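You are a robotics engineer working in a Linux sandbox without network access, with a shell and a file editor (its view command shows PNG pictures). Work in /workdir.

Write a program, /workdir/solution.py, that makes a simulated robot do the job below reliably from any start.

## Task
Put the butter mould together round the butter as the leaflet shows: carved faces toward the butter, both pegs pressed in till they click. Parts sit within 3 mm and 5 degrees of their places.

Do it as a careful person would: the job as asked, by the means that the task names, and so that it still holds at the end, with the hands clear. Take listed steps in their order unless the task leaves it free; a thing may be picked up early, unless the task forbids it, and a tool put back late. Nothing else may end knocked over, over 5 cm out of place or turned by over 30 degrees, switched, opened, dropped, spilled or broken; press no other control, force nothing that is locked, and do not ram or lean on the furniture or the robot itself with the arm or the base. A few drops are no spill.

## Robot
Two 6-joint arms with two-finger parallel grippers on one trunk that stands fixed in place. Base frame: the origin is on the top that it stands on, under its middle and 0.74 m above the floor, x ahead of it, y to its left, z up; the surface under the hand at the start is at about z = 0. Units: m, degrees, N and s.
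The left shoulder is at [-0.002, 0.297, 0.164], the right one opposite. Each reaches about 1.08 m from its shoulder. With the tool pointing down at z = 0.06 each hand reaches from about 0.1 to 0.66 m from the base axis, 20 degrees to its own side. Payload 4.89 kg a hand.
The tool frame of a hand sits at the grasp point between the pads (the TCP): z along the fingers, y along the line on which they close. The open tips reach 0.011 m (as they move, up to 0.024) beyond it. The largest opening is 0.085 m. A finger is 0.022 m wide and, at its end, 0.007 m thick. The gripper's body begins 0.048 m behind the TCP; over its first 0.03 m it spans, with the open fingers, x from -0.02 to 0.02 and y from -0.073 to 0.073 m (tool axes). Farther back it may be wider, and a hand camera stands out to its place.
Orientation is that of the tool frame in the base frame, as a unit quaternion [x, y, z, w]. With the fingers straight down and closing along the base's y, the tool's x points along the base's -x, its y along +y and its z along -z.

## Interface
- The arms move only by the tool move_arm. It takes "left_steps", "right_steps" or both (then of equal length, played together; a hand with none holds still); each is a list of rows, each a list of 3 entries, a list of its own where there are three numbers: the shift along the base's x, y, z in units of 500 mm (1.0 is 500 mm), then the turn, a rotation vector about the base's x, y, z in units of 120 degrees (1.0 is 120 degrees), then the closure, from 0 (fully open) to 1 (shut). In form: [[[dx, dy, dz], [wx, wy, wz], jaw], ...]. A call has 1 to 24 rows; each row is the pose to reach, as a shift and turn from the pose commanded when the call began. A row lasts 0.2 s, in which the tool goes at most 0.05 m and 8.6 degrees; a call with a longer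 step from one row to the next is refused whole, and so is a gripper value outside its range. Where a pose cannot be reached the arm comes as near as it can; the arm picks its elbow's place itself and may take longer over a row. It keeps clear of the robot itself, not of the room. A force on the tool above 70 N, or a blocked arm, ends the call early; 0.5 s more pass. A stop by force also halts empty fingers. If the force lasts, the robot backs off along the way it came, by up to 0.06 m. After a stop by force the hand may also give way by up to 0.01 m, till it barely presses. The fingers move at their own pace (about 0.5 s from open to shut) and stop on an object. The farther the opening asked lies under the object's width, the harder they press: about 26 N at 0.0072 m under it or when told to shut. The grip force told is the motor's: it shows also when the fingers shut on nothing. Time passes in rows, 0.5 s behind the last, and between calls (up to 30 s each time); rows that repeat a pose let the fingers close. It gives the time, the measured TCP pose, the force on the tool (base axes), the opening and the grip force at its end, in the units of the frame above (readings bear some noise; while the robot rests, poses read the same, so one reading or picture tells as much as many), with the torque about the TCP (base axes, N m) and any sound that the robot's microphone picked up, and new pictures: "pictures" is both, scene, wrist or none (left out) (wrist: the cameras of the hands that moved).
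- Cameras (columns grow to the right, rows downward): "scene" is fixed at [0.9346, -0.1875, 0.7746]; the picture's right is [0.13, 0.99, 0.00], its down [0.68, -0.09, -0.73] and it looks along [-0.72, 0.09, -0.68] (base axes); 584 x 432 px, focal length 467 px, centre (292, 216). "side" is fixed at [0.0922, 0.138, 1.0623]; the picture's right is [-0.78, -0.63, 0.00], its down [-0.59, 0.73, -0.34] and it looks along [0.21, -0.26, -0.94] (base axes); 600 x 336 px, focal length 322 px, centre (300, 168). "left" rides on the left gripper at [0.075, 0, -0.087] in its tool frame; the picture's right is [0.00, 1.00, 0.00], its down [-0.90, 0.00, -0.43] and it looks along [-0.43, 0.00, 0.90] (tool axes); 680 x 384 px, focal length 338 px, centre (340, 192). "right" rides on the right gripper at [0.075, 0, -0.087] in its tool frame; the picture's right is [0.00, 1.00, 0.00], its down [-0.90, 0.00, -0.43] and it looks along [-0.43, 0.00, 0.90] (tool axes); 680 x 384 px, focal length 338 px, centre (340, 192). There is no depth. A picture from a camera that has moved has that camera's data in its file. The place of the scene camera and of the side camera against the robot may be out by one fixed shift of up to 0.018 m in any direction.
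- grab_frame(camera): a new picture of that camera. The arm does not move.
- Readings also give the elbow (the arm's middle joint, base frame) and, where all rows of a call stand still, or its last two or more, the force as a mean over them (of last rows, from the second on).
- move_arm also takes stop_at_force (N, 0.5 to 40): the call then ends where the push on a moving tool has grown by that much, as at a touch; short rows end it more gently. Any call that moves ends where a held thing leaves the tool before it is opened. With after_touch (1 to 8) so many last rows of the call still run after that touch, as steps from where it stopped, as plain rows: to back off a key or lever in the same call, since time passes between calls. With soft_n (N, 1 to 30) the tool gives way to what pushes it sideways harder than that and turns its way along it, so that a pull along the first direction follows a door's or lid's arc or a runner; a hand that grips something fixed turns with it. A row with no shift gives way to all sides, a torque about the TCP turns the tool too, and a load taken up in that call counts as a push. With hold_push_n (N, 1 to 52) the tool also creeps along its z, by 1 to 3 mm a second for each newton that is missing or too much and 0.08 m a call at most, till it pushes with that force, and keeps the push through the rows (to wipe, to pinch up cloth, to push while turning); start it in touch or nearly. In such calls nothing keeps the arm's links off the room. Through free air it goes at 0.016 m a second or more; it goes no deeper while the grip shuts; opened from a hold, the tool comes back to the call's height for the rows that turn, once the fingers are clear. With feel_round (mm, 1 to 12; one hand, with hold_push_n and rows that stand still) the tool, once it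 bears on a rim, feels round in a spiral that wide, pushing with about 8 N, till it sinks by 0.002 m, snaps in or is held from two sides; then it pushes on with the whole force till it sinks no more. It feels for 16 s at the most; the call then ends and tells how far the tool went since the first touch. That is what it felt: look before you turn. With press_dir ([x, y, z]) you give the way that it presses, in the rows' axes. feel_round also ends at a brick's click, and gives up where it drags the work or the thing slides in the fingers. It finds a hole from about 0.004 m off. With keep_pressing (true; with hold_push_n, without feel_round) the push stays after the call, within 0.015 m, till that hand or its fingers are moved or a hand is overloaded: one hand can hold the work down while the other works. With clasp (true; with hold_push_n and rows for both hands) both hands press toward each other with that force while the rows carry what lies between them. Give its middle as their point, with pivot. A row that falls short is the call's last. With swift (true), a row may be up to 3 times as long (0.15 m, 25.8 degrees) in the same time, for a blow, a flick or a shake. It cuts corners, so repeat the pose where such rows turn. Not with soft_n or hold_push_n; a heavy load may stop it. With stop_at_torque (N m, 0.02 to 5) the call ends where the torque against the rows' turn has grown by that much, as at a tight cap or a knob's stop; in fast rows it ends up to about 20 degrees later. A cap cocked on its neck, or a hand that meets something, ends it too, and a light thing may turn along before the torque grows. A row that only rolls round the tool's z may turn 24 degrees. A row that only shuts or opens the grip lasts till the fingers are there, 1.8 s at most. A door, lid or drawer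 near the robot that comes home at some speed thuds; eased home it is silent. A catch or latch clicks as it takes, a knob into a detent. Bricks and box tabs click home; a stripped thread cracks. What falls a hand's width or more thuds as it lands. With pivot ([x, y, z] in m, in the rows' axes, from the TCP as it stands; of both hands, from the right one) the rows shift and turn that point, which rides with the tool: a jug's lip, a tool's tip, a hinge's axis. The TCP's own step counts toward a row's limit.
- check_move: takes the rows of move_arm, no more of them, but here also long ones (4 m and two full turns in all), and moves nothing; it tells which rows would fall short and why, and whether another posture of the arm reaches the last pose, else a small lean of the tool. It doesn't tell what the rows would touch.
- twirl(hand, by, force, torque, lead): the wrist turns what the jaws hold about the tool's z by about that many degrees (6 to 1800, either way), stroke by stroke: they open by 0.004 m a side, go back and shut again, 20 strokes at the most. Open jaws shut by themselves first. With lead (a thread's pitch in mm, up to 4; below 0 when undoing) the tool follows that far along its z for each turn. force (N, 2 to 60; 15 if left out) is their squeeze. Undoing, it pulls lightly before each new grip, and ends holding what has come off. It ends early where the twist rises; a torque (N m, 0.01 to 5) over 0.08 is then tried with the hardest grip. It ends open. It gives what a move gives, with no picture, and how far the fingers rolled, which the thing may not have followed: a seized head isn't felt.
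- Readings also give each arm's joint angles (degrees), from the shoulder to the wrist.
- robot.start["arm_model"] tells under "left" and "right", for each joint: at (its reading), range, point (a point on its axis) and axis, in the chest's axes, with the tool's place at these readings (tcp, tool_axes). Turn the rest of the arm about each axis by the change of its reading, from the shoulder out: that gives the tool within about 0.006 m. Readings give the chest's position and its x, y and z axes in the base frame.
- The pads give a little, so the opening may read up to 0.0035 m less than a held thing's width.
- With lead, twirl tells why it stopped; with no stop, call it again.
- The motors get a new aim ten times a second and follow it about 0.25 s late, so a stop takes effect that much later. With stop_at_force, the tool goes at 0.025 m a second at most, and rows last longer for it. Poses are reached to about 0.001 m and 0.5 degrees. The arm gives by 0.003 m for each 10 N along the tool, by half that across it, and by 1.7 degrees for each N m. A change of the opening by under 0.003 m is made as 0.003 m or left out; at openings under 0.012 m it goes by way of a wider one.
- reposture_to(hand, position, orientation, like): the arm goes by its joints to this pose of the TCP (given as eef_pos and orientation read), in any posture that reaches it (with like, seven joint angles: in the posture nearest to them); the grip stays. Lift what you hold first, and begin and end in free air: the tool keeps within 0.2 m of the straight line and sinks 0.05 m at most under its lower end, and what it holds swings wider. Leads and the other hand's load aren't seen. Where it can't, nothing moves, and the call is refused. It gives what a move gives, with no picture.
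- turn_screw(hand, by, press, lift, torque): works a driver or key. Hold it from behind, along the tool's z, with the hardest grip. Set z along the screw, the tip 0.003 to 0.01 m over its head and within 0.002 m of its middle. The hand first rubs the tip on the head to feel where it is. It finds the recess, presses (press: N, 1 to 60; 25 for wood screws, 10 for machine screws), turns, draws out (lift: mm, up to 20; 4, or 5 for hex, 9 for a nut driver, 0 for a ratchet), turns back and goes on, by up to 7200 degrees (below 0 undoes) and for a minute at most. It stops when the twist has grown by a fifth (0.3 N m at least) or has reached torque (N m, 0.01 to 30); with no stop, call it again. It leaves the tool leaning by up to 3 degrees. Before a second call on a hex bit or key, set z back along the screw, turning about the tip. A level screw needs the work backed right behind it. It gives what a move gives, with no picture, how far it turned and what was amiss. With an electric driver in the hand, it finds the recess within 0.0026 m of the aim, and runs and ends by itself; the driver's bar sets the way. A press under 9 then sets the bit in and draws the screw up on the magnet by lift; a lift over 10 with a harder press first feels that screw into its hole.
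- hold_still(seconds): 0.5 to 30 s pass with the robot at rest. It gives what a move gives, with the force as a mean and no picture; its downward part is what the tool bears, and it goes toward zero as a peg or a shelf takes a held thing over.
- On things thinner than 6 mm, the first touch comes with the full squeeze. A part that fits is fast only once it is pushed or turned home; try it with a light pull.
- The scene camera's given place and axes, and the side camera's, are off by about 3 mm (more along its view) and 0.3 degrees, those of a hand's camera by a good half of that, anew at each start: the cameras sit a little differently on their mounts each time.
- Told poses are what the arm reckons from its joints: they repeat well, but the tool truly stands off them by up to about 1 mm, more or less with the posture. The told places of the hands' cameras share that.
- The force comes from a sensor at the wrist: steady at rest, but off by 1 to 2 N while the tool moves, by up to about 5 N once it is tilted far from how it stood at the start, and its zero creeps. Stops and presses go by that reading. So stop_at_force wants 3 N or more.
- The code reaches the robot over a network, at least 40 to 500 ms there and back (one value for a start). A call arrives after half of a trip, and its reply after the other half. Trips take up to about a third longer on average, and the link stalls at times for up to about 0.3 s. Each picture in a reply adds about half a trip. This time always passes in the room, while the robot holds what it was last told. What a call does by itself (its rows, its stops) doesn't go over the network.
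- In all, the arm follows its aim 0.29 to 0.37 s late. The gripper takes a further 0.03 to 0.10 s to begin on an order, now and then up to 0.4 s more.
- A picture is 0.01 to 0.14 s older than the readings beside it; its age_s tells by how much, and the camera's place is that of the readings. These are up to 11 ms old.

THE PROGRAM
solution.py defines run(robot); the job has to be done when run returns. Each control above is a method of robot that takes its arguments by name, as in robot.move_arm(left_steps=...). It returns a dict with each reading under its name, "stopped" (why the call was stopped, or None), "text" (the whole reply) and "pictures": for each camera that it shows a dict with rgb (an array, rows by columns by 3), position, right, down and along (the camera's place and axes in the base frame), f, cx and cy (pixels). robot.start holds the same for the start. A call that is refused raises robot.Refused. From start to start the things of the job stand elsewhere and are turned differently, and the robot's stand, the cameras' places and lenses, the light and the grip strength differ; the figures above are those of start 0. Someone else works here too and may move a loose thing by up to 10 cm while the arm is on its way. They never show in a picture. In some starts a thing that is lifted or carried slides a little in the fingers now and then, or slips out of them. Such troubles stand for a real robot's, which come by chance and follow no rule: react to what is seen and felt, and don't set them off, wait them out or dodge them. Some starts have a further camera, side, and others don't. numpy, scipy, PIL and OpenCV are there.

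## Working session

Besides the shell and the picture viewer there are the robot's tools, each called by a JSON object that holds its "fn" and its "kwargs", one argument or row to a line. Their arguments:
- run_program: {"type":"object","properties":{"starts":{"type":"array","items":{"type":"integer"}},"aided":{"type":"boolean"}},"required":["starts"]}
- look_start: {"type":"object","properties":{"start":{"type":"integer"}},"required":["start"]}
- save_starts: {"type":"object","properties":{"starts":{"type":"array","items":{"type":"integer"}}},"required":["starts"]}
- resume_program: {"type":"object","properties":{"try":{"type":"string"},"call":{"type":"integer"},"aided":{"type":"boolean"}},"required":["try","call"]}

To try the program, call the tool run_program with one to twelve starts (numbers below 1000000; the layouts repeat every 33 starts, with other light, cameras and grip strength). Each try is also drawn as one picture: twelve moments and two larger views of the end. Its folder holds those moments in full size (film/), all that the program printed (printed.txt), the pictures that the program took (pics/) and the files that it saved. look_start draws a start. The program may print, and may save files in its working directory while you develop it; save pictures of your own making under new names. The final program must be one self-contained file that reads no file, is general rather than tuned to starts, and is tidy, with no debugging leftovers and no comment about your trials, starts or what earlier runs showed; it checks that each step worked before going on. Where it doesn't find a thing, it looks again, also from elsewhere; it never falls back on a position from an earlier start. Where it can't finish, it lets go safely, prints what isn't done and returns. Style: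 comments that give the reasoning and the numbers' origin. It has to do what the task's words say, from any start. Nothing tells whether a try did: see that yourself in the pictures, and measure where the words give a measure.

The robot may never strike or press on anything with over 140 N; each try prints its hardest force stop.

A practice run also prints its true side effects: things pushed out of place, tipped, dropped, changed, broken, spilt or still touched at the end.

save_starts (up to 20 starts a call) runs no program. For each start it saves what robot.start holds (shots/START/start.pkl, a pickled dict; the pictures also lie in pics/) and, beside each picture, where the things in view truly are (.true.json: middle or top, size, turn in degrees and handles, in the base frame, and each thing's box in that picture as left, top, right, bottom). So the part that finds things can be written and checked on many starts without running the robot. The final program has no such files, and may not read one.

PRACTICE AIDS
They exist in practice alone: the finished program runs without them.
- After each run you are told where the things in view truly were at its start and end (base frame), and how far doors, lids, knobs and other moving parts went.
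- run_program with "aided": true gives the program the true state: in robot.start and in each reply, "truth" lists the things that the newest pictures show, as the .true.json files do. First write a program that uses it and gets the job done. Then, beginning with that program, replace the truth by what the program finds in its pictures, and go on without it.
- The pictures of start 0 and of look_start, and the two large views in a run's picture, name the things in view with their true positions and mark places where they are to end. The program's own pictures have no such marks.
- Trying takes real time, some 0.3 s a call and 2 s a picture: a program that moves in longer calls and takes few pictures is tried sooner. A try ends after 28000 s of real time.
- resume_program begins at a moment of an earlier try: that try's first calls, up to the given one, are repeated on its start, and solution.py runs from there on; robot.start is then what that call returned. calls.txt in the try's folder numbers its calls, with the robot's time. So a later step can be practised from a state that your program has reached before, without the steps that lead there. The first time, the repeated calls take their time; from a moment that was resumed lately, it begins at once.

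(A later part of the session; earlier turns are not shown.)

View /workdir/runs/039_start137/film.png

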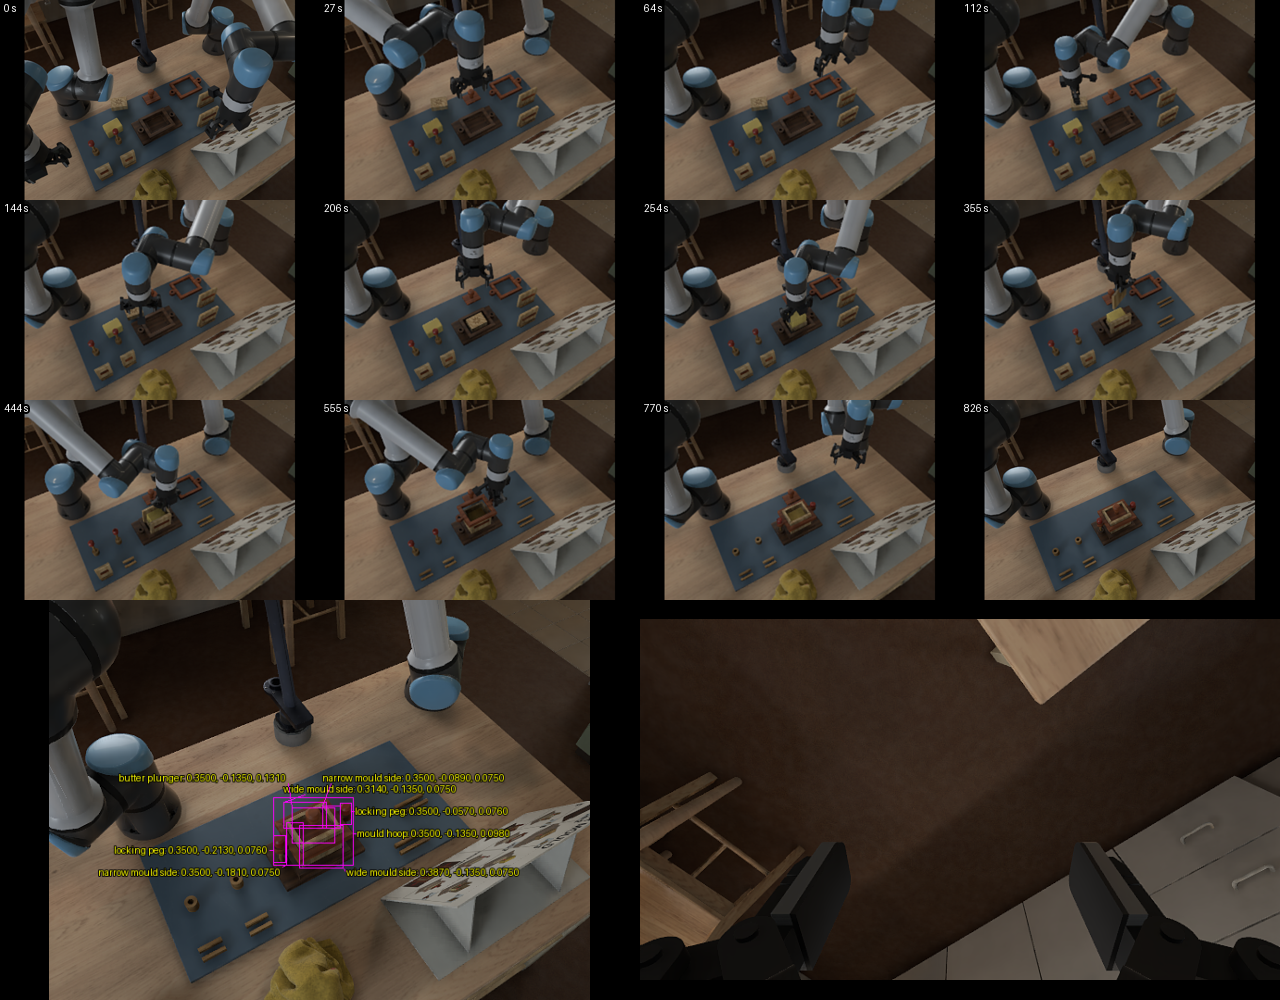

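View /workdir/runs/039_start134/film.png

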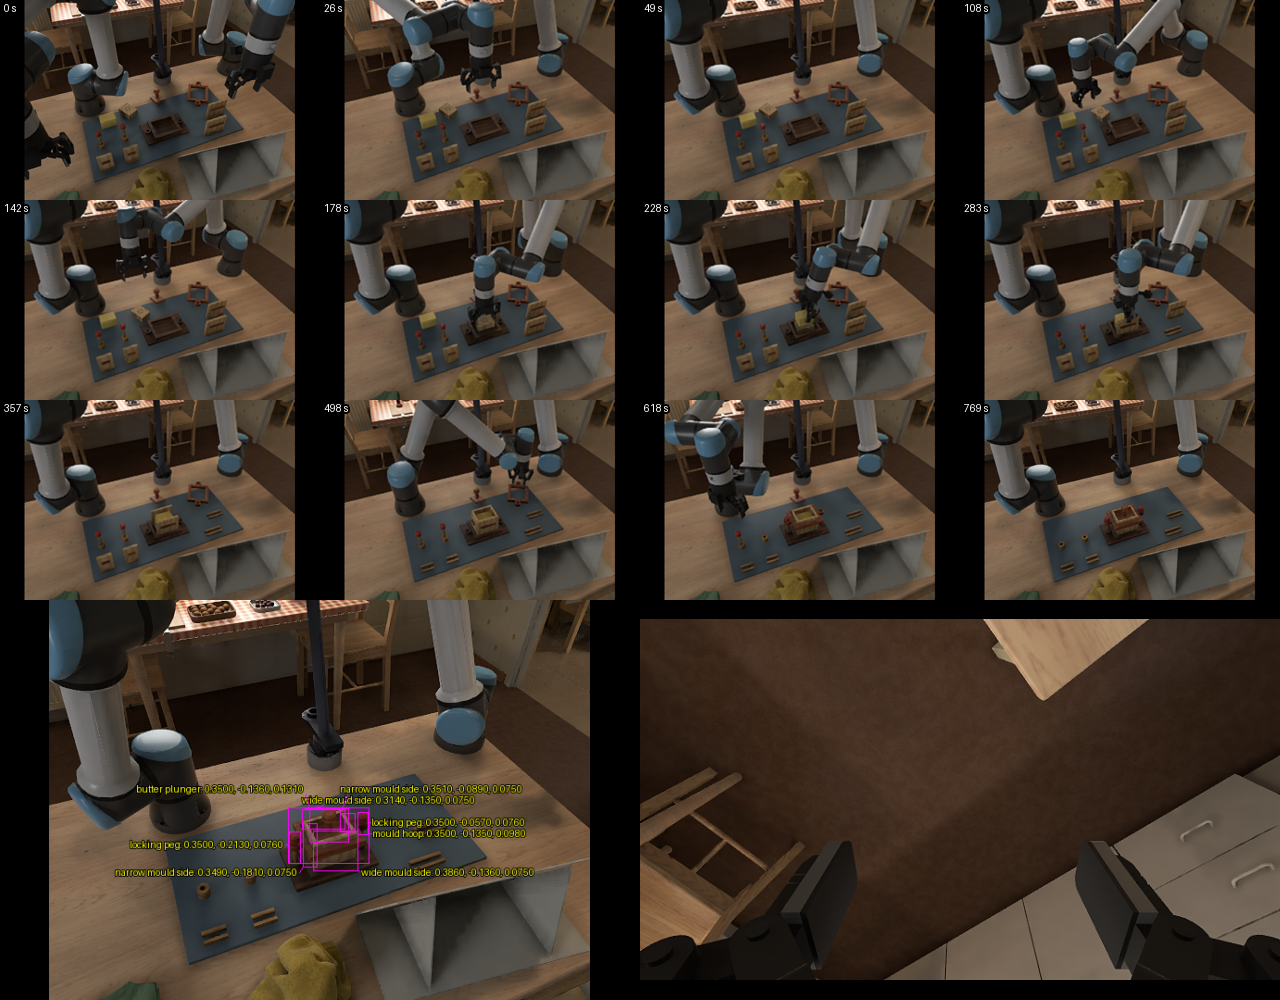

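View /workdir/runs/039_start132/film.png

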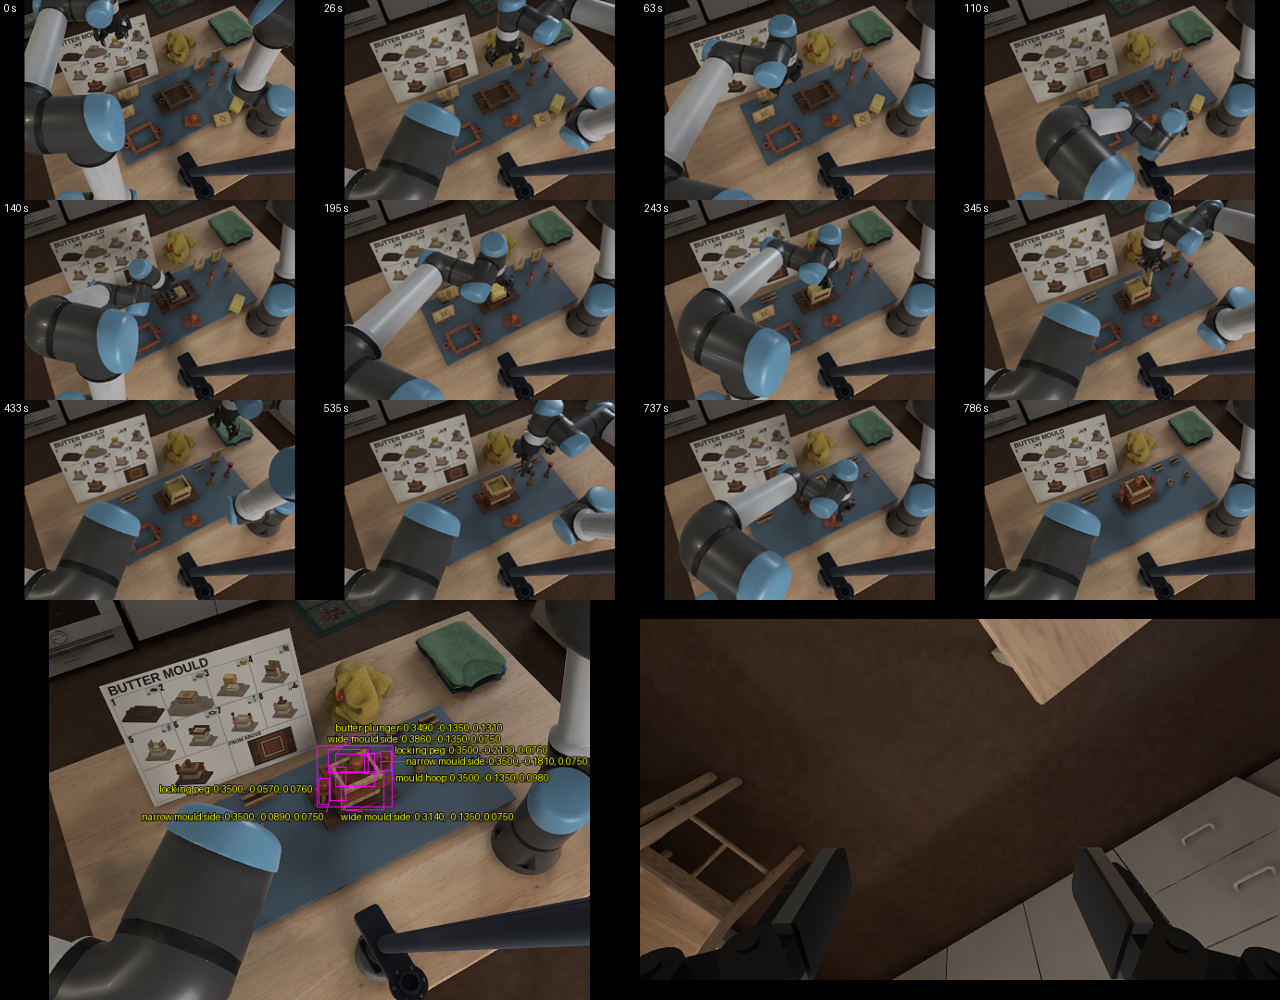

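```bash
cd /workdir && cmp solution.py runs/039_start137/solution.py && echo same_as_run; cat dev/mont.py; for s in 131 134 135 137; do echo == $s; ls runs/039_start$s/pics | grep png | tr '\n' ' '; echo; done
```

```text
same_as_run
import sys
from PIL import Image, ImageDraw
def mont(files,out,cols=3,w=640,labels=None):
    ims=[Image.open(f).convert('RGB') if isinstance(f,str) else Image.fromarray(f) for f in files]
    ims=[i.resize((w,int(i.height*w/i.width)),Image.LANCZOS) for i in ims]
    h=max(i.height for i in ims); rows=(len(ims)+cols-1)//cols
    M=Image.new('RGB',(w*cols,h*rows))
    for k,i in enumerate(ims):
        M.paste(i,((k%cols)*w,(k//cols)*h))
        l=labels[k] if labels else (files[k][-40:] if isinstance(files[k],str) else str(k))
        ImageDraw.Draw(M).text(((k%cols)*w+3,(k//cols)*h+3),l,fill=(255,255,0))
    M.save(out)
if __name__=='__main__':
    mont(sys.argv[4:],sys.argv[1],int(sys.argv[2]),int(sys.argv[3]))
== 131
000_left.png 000_right.png 000_scene.png 000_side.png 007_right.png 009_right.png 012_right.png 016_right.png 019_right.png 029_left.png 032_left.png 035_left.png 039_left.png 042_left.png 046_left.png 051_left.png 057_left.png 062_left.png 066_left.png 077_left.png 081_left.png 085_left.png 089_left.png 095_left.png 107_left.png 111_left.png 121_left.png 125_left.png 128_left.png 132_left.png 138_left.png 143_left.png 147_left.png 157_left.png 160_left.png 165_left.png 169_left.png 175_left.png 181_left.png 185_left.png 195_left.png 198_left.png 206_right.png 211_right.png 216_right.png 220_right.png 225_right.png 237_right.png 240_right.png 244_right.png 248_right.png 253_right.png 257_right.png 262_right.png 274_right.png 277_right.png 280_right.png 284_right.png 290_right.png 294_right.png 298_right.png 308_right.png 311_right.png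 314_right.png 319_right.png 324_right.png 328_right.png 332_right.png 343_right.png 346_right.png 360_right.png 363_right.png 366_right.png 370_right.png 376_right.png 380_right.png 384_right.png 395_right.png 398_right.png 412_right.png 415_right.png 423_left.png 428_left.png 433_left.png 438_left.png 442_left.png 452_left.png 455_left.png 
== 134
000_left.png 000_right.png 000_scene.png 000_side.png 007_right.png 009_right.png 012_right.png 016_right.png 019_right.png 029_left.png 032_left.png 035_left.png 039_left.png 042_left.png 046_left.png 051_left.png 054_left.png 058_left.png 063_left.png 066_left.png 087_left.png 091_left.png 094_left.png 098_left.png 101_left.png 106_left.png 111_left.png 116_left.png 121_left.png 131_left.png 134_left.png 139_left.png 143_left.png 149_left.png 160_left.png 164_left.png 174_left.png 177_left.png 181_left.png 185_left.png 190_left.png 195_left.png 199_left.png 209_left.png 212_left.png 216_left.png 220_left.png 225_left.png 231_left.png 235_left.png 245_left.png 248_left.png 256_right.png 260_right.png 266_right.png 270_right.png 274_right.png 286_right.png 289_right.png 293_right.png 297_right.png 302_right.png 306_right.png 311_right.png 323_right.png 326_right.png 331_right.png 335_right.png 341_right.png 345_right.png 349_right.png 359_right.png 362_right.png 365_right.png 369_right.png 374_right.png 379_right.png 383_right.png 393_right.png 396_right.png 410_right.png 413_right.png 417_right.png 421_right.png 426_right.png 430_right.png 434_right.png 445_right.png 448_right.png 460_right.png 463_right.png 472_left.png 476_left.png 481_left.png 486_left.png 490_left.png 499_left.png 502_left.png 
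== 135
000_left.png 000_right.png 000_scene.png 000_side.png 007_right.png 009_right.png 012_right.png 016_right.png 019_right.png 029_left.png 032_left.png 035_left.png 039_left.png 042_left.png 046_left.png 051_left.png 057_left.png 062_left.png 066_left.png 076_left.png 080_left.png 083_left.png 088_left.png 093_left.png 105_left.png 109_left.png 119_left.png 122_left.png 126_left.png 130_left.png 136_left.png 140_left.png 144_left.png 155_left.png 158_left.png 163_left.png 167_left.png 172_left.png 178_left.png 182_left.png 192_left.png 195_left.png 204_right.png 208_right.png 213_right.png 218_right.png 222_right.png 234_right.png 237_right.png 241_right.png 245_right.png 250_right.png 254_right.png 259_right.png 271_right.png 274_right.png 277_right.png 281_right.png 287_right.png 292_right.png 296_right.png 304_right.png 307_right.png 311_right.png 316_right.png 321_right.png 325_right.png 329_right.png 340_right.png 343_right.png 356_right.png 359_right.png 362_right.png 366_right.png 372_right.png 376_right.png 380_right.png 391_right.png 394_right.png 407_right.png 411_right.png 419_left.png 424_left.png 429_left.png 433_left.png 437_left.png 446_left.png 449_left.png 
== 137
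000_left.png 000_right.png 000_scene.png 000_side.png 007_right.png 009_right.png 012_right.png 016_right.png 019_right.png 029_left.png 032_left.png 035_left.png 039_left.png 042_left.png 046_left.png 051_left.png 057_left.png 066_left.png 070_left.png 075_left.png 080_left.png 083_left.png 088_left.png 094_left.png 100_left.png 104_left.png 114_left.png 118_left.png 121_left.png 125_left.png 131_left.png 150_left.png 154_left.png 164_left.png 167_left.png 172_left.png 176_left.png 182_left.png 186_left.png 190_left.png 197_left.png 201_left.png 211_left.png 214_left.png 218_left.png 222_left.png 227_left.png 233_left.png 237_left.png 247_left.png 250_left.png 258_right.png 262_right.png 267_right.png 272_right.png 276_right.png 288_right.png 291_right.png 294_right.png 299_right.png 304_right.png 308_right.png 312_right.png 324_right.png 327_right.png 332_right.png 336_right.png 341_right.png 346_right.png 351_right.png 360_right.png 363_right.png 368_right.png 372_right.png 377_right.png 381_right.png 385_right.png 396_right.png 399_right.png 413_right.png 416_right.png 419_right.png 423_right.png 428_right.png 433_right.png 437_right.png 447_right.png 450_right.png 463_right.png 466_right.png 475_left.png 479_left.png 484_left.png 488_left.png 492_left.png 501_left.png 505_left.png 
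```

```bash
cd /workdir && python dev/mont.py /tmp/blocks.png 2 680 runs/039_start131/pics/081_left.png runs/039_start135/pics/080_left.png runs/039_start134/pics/134_left.png runs/039_start137/pics/118_left.png runs/039_start137/pics/066_left.png runs/039_start137/pics/505_left.png; sed -n 66,92p runs/039_start134/calls.txt | cut -c1-260
```

```text
66 134.7 s check_move
67 136.0 s move_arm
68 136.3 s check_move
69 138.2 s move_arm
70 138.3 s grab_frame
71 138.4 s check_move
72 142.1 s move_arm
73 142.2 s grab_frame
74 142.4 s check_move
75 146.1 s move_arm
76 146.2 s grab_frame
77 146.4 s check_move
78 150.1 s move_arm
79 150.2 s grab_frame
80 152.7 s check_move
81 157.6 s move_arm
82 157.7 s grab_frame
83 159.9 s move_arm
84 160.8 s move_arm
85 161.8 s move_arm
86 161.8 s grab_frame
87 162.9 s move_arm
88 163.8 s move_arm
89 164.7 s move_arm
90 168.2 s move_arm
91 168.3 s grab_frame
92 169.8 s move_arm
```

View /tmp/blocks.png

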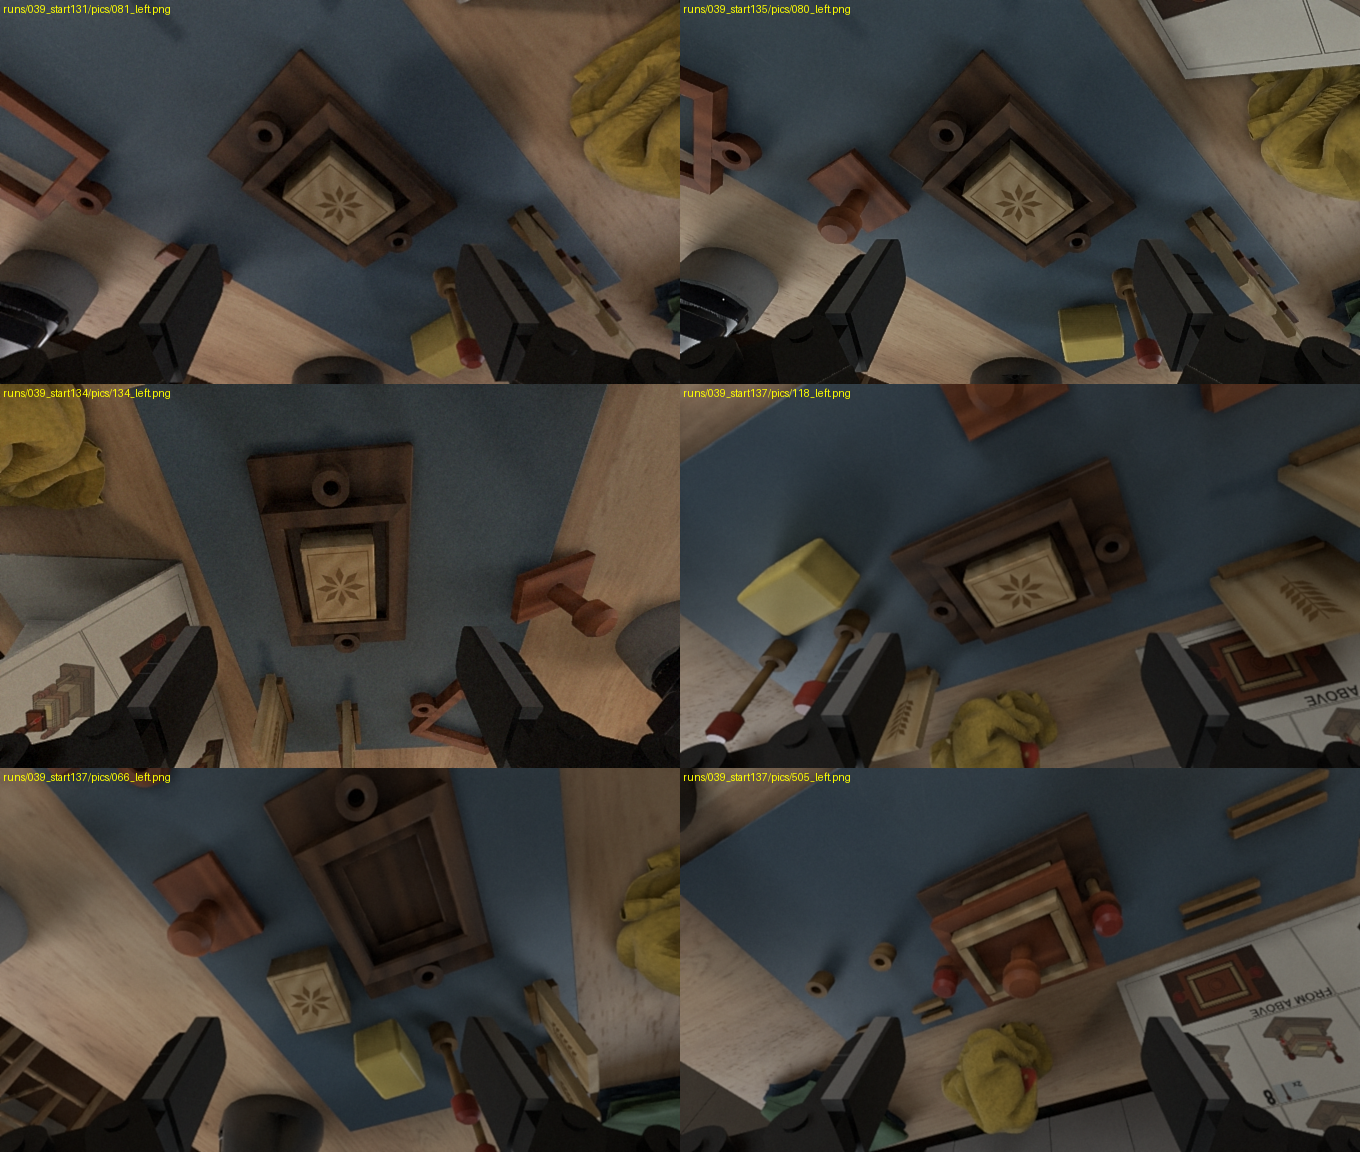

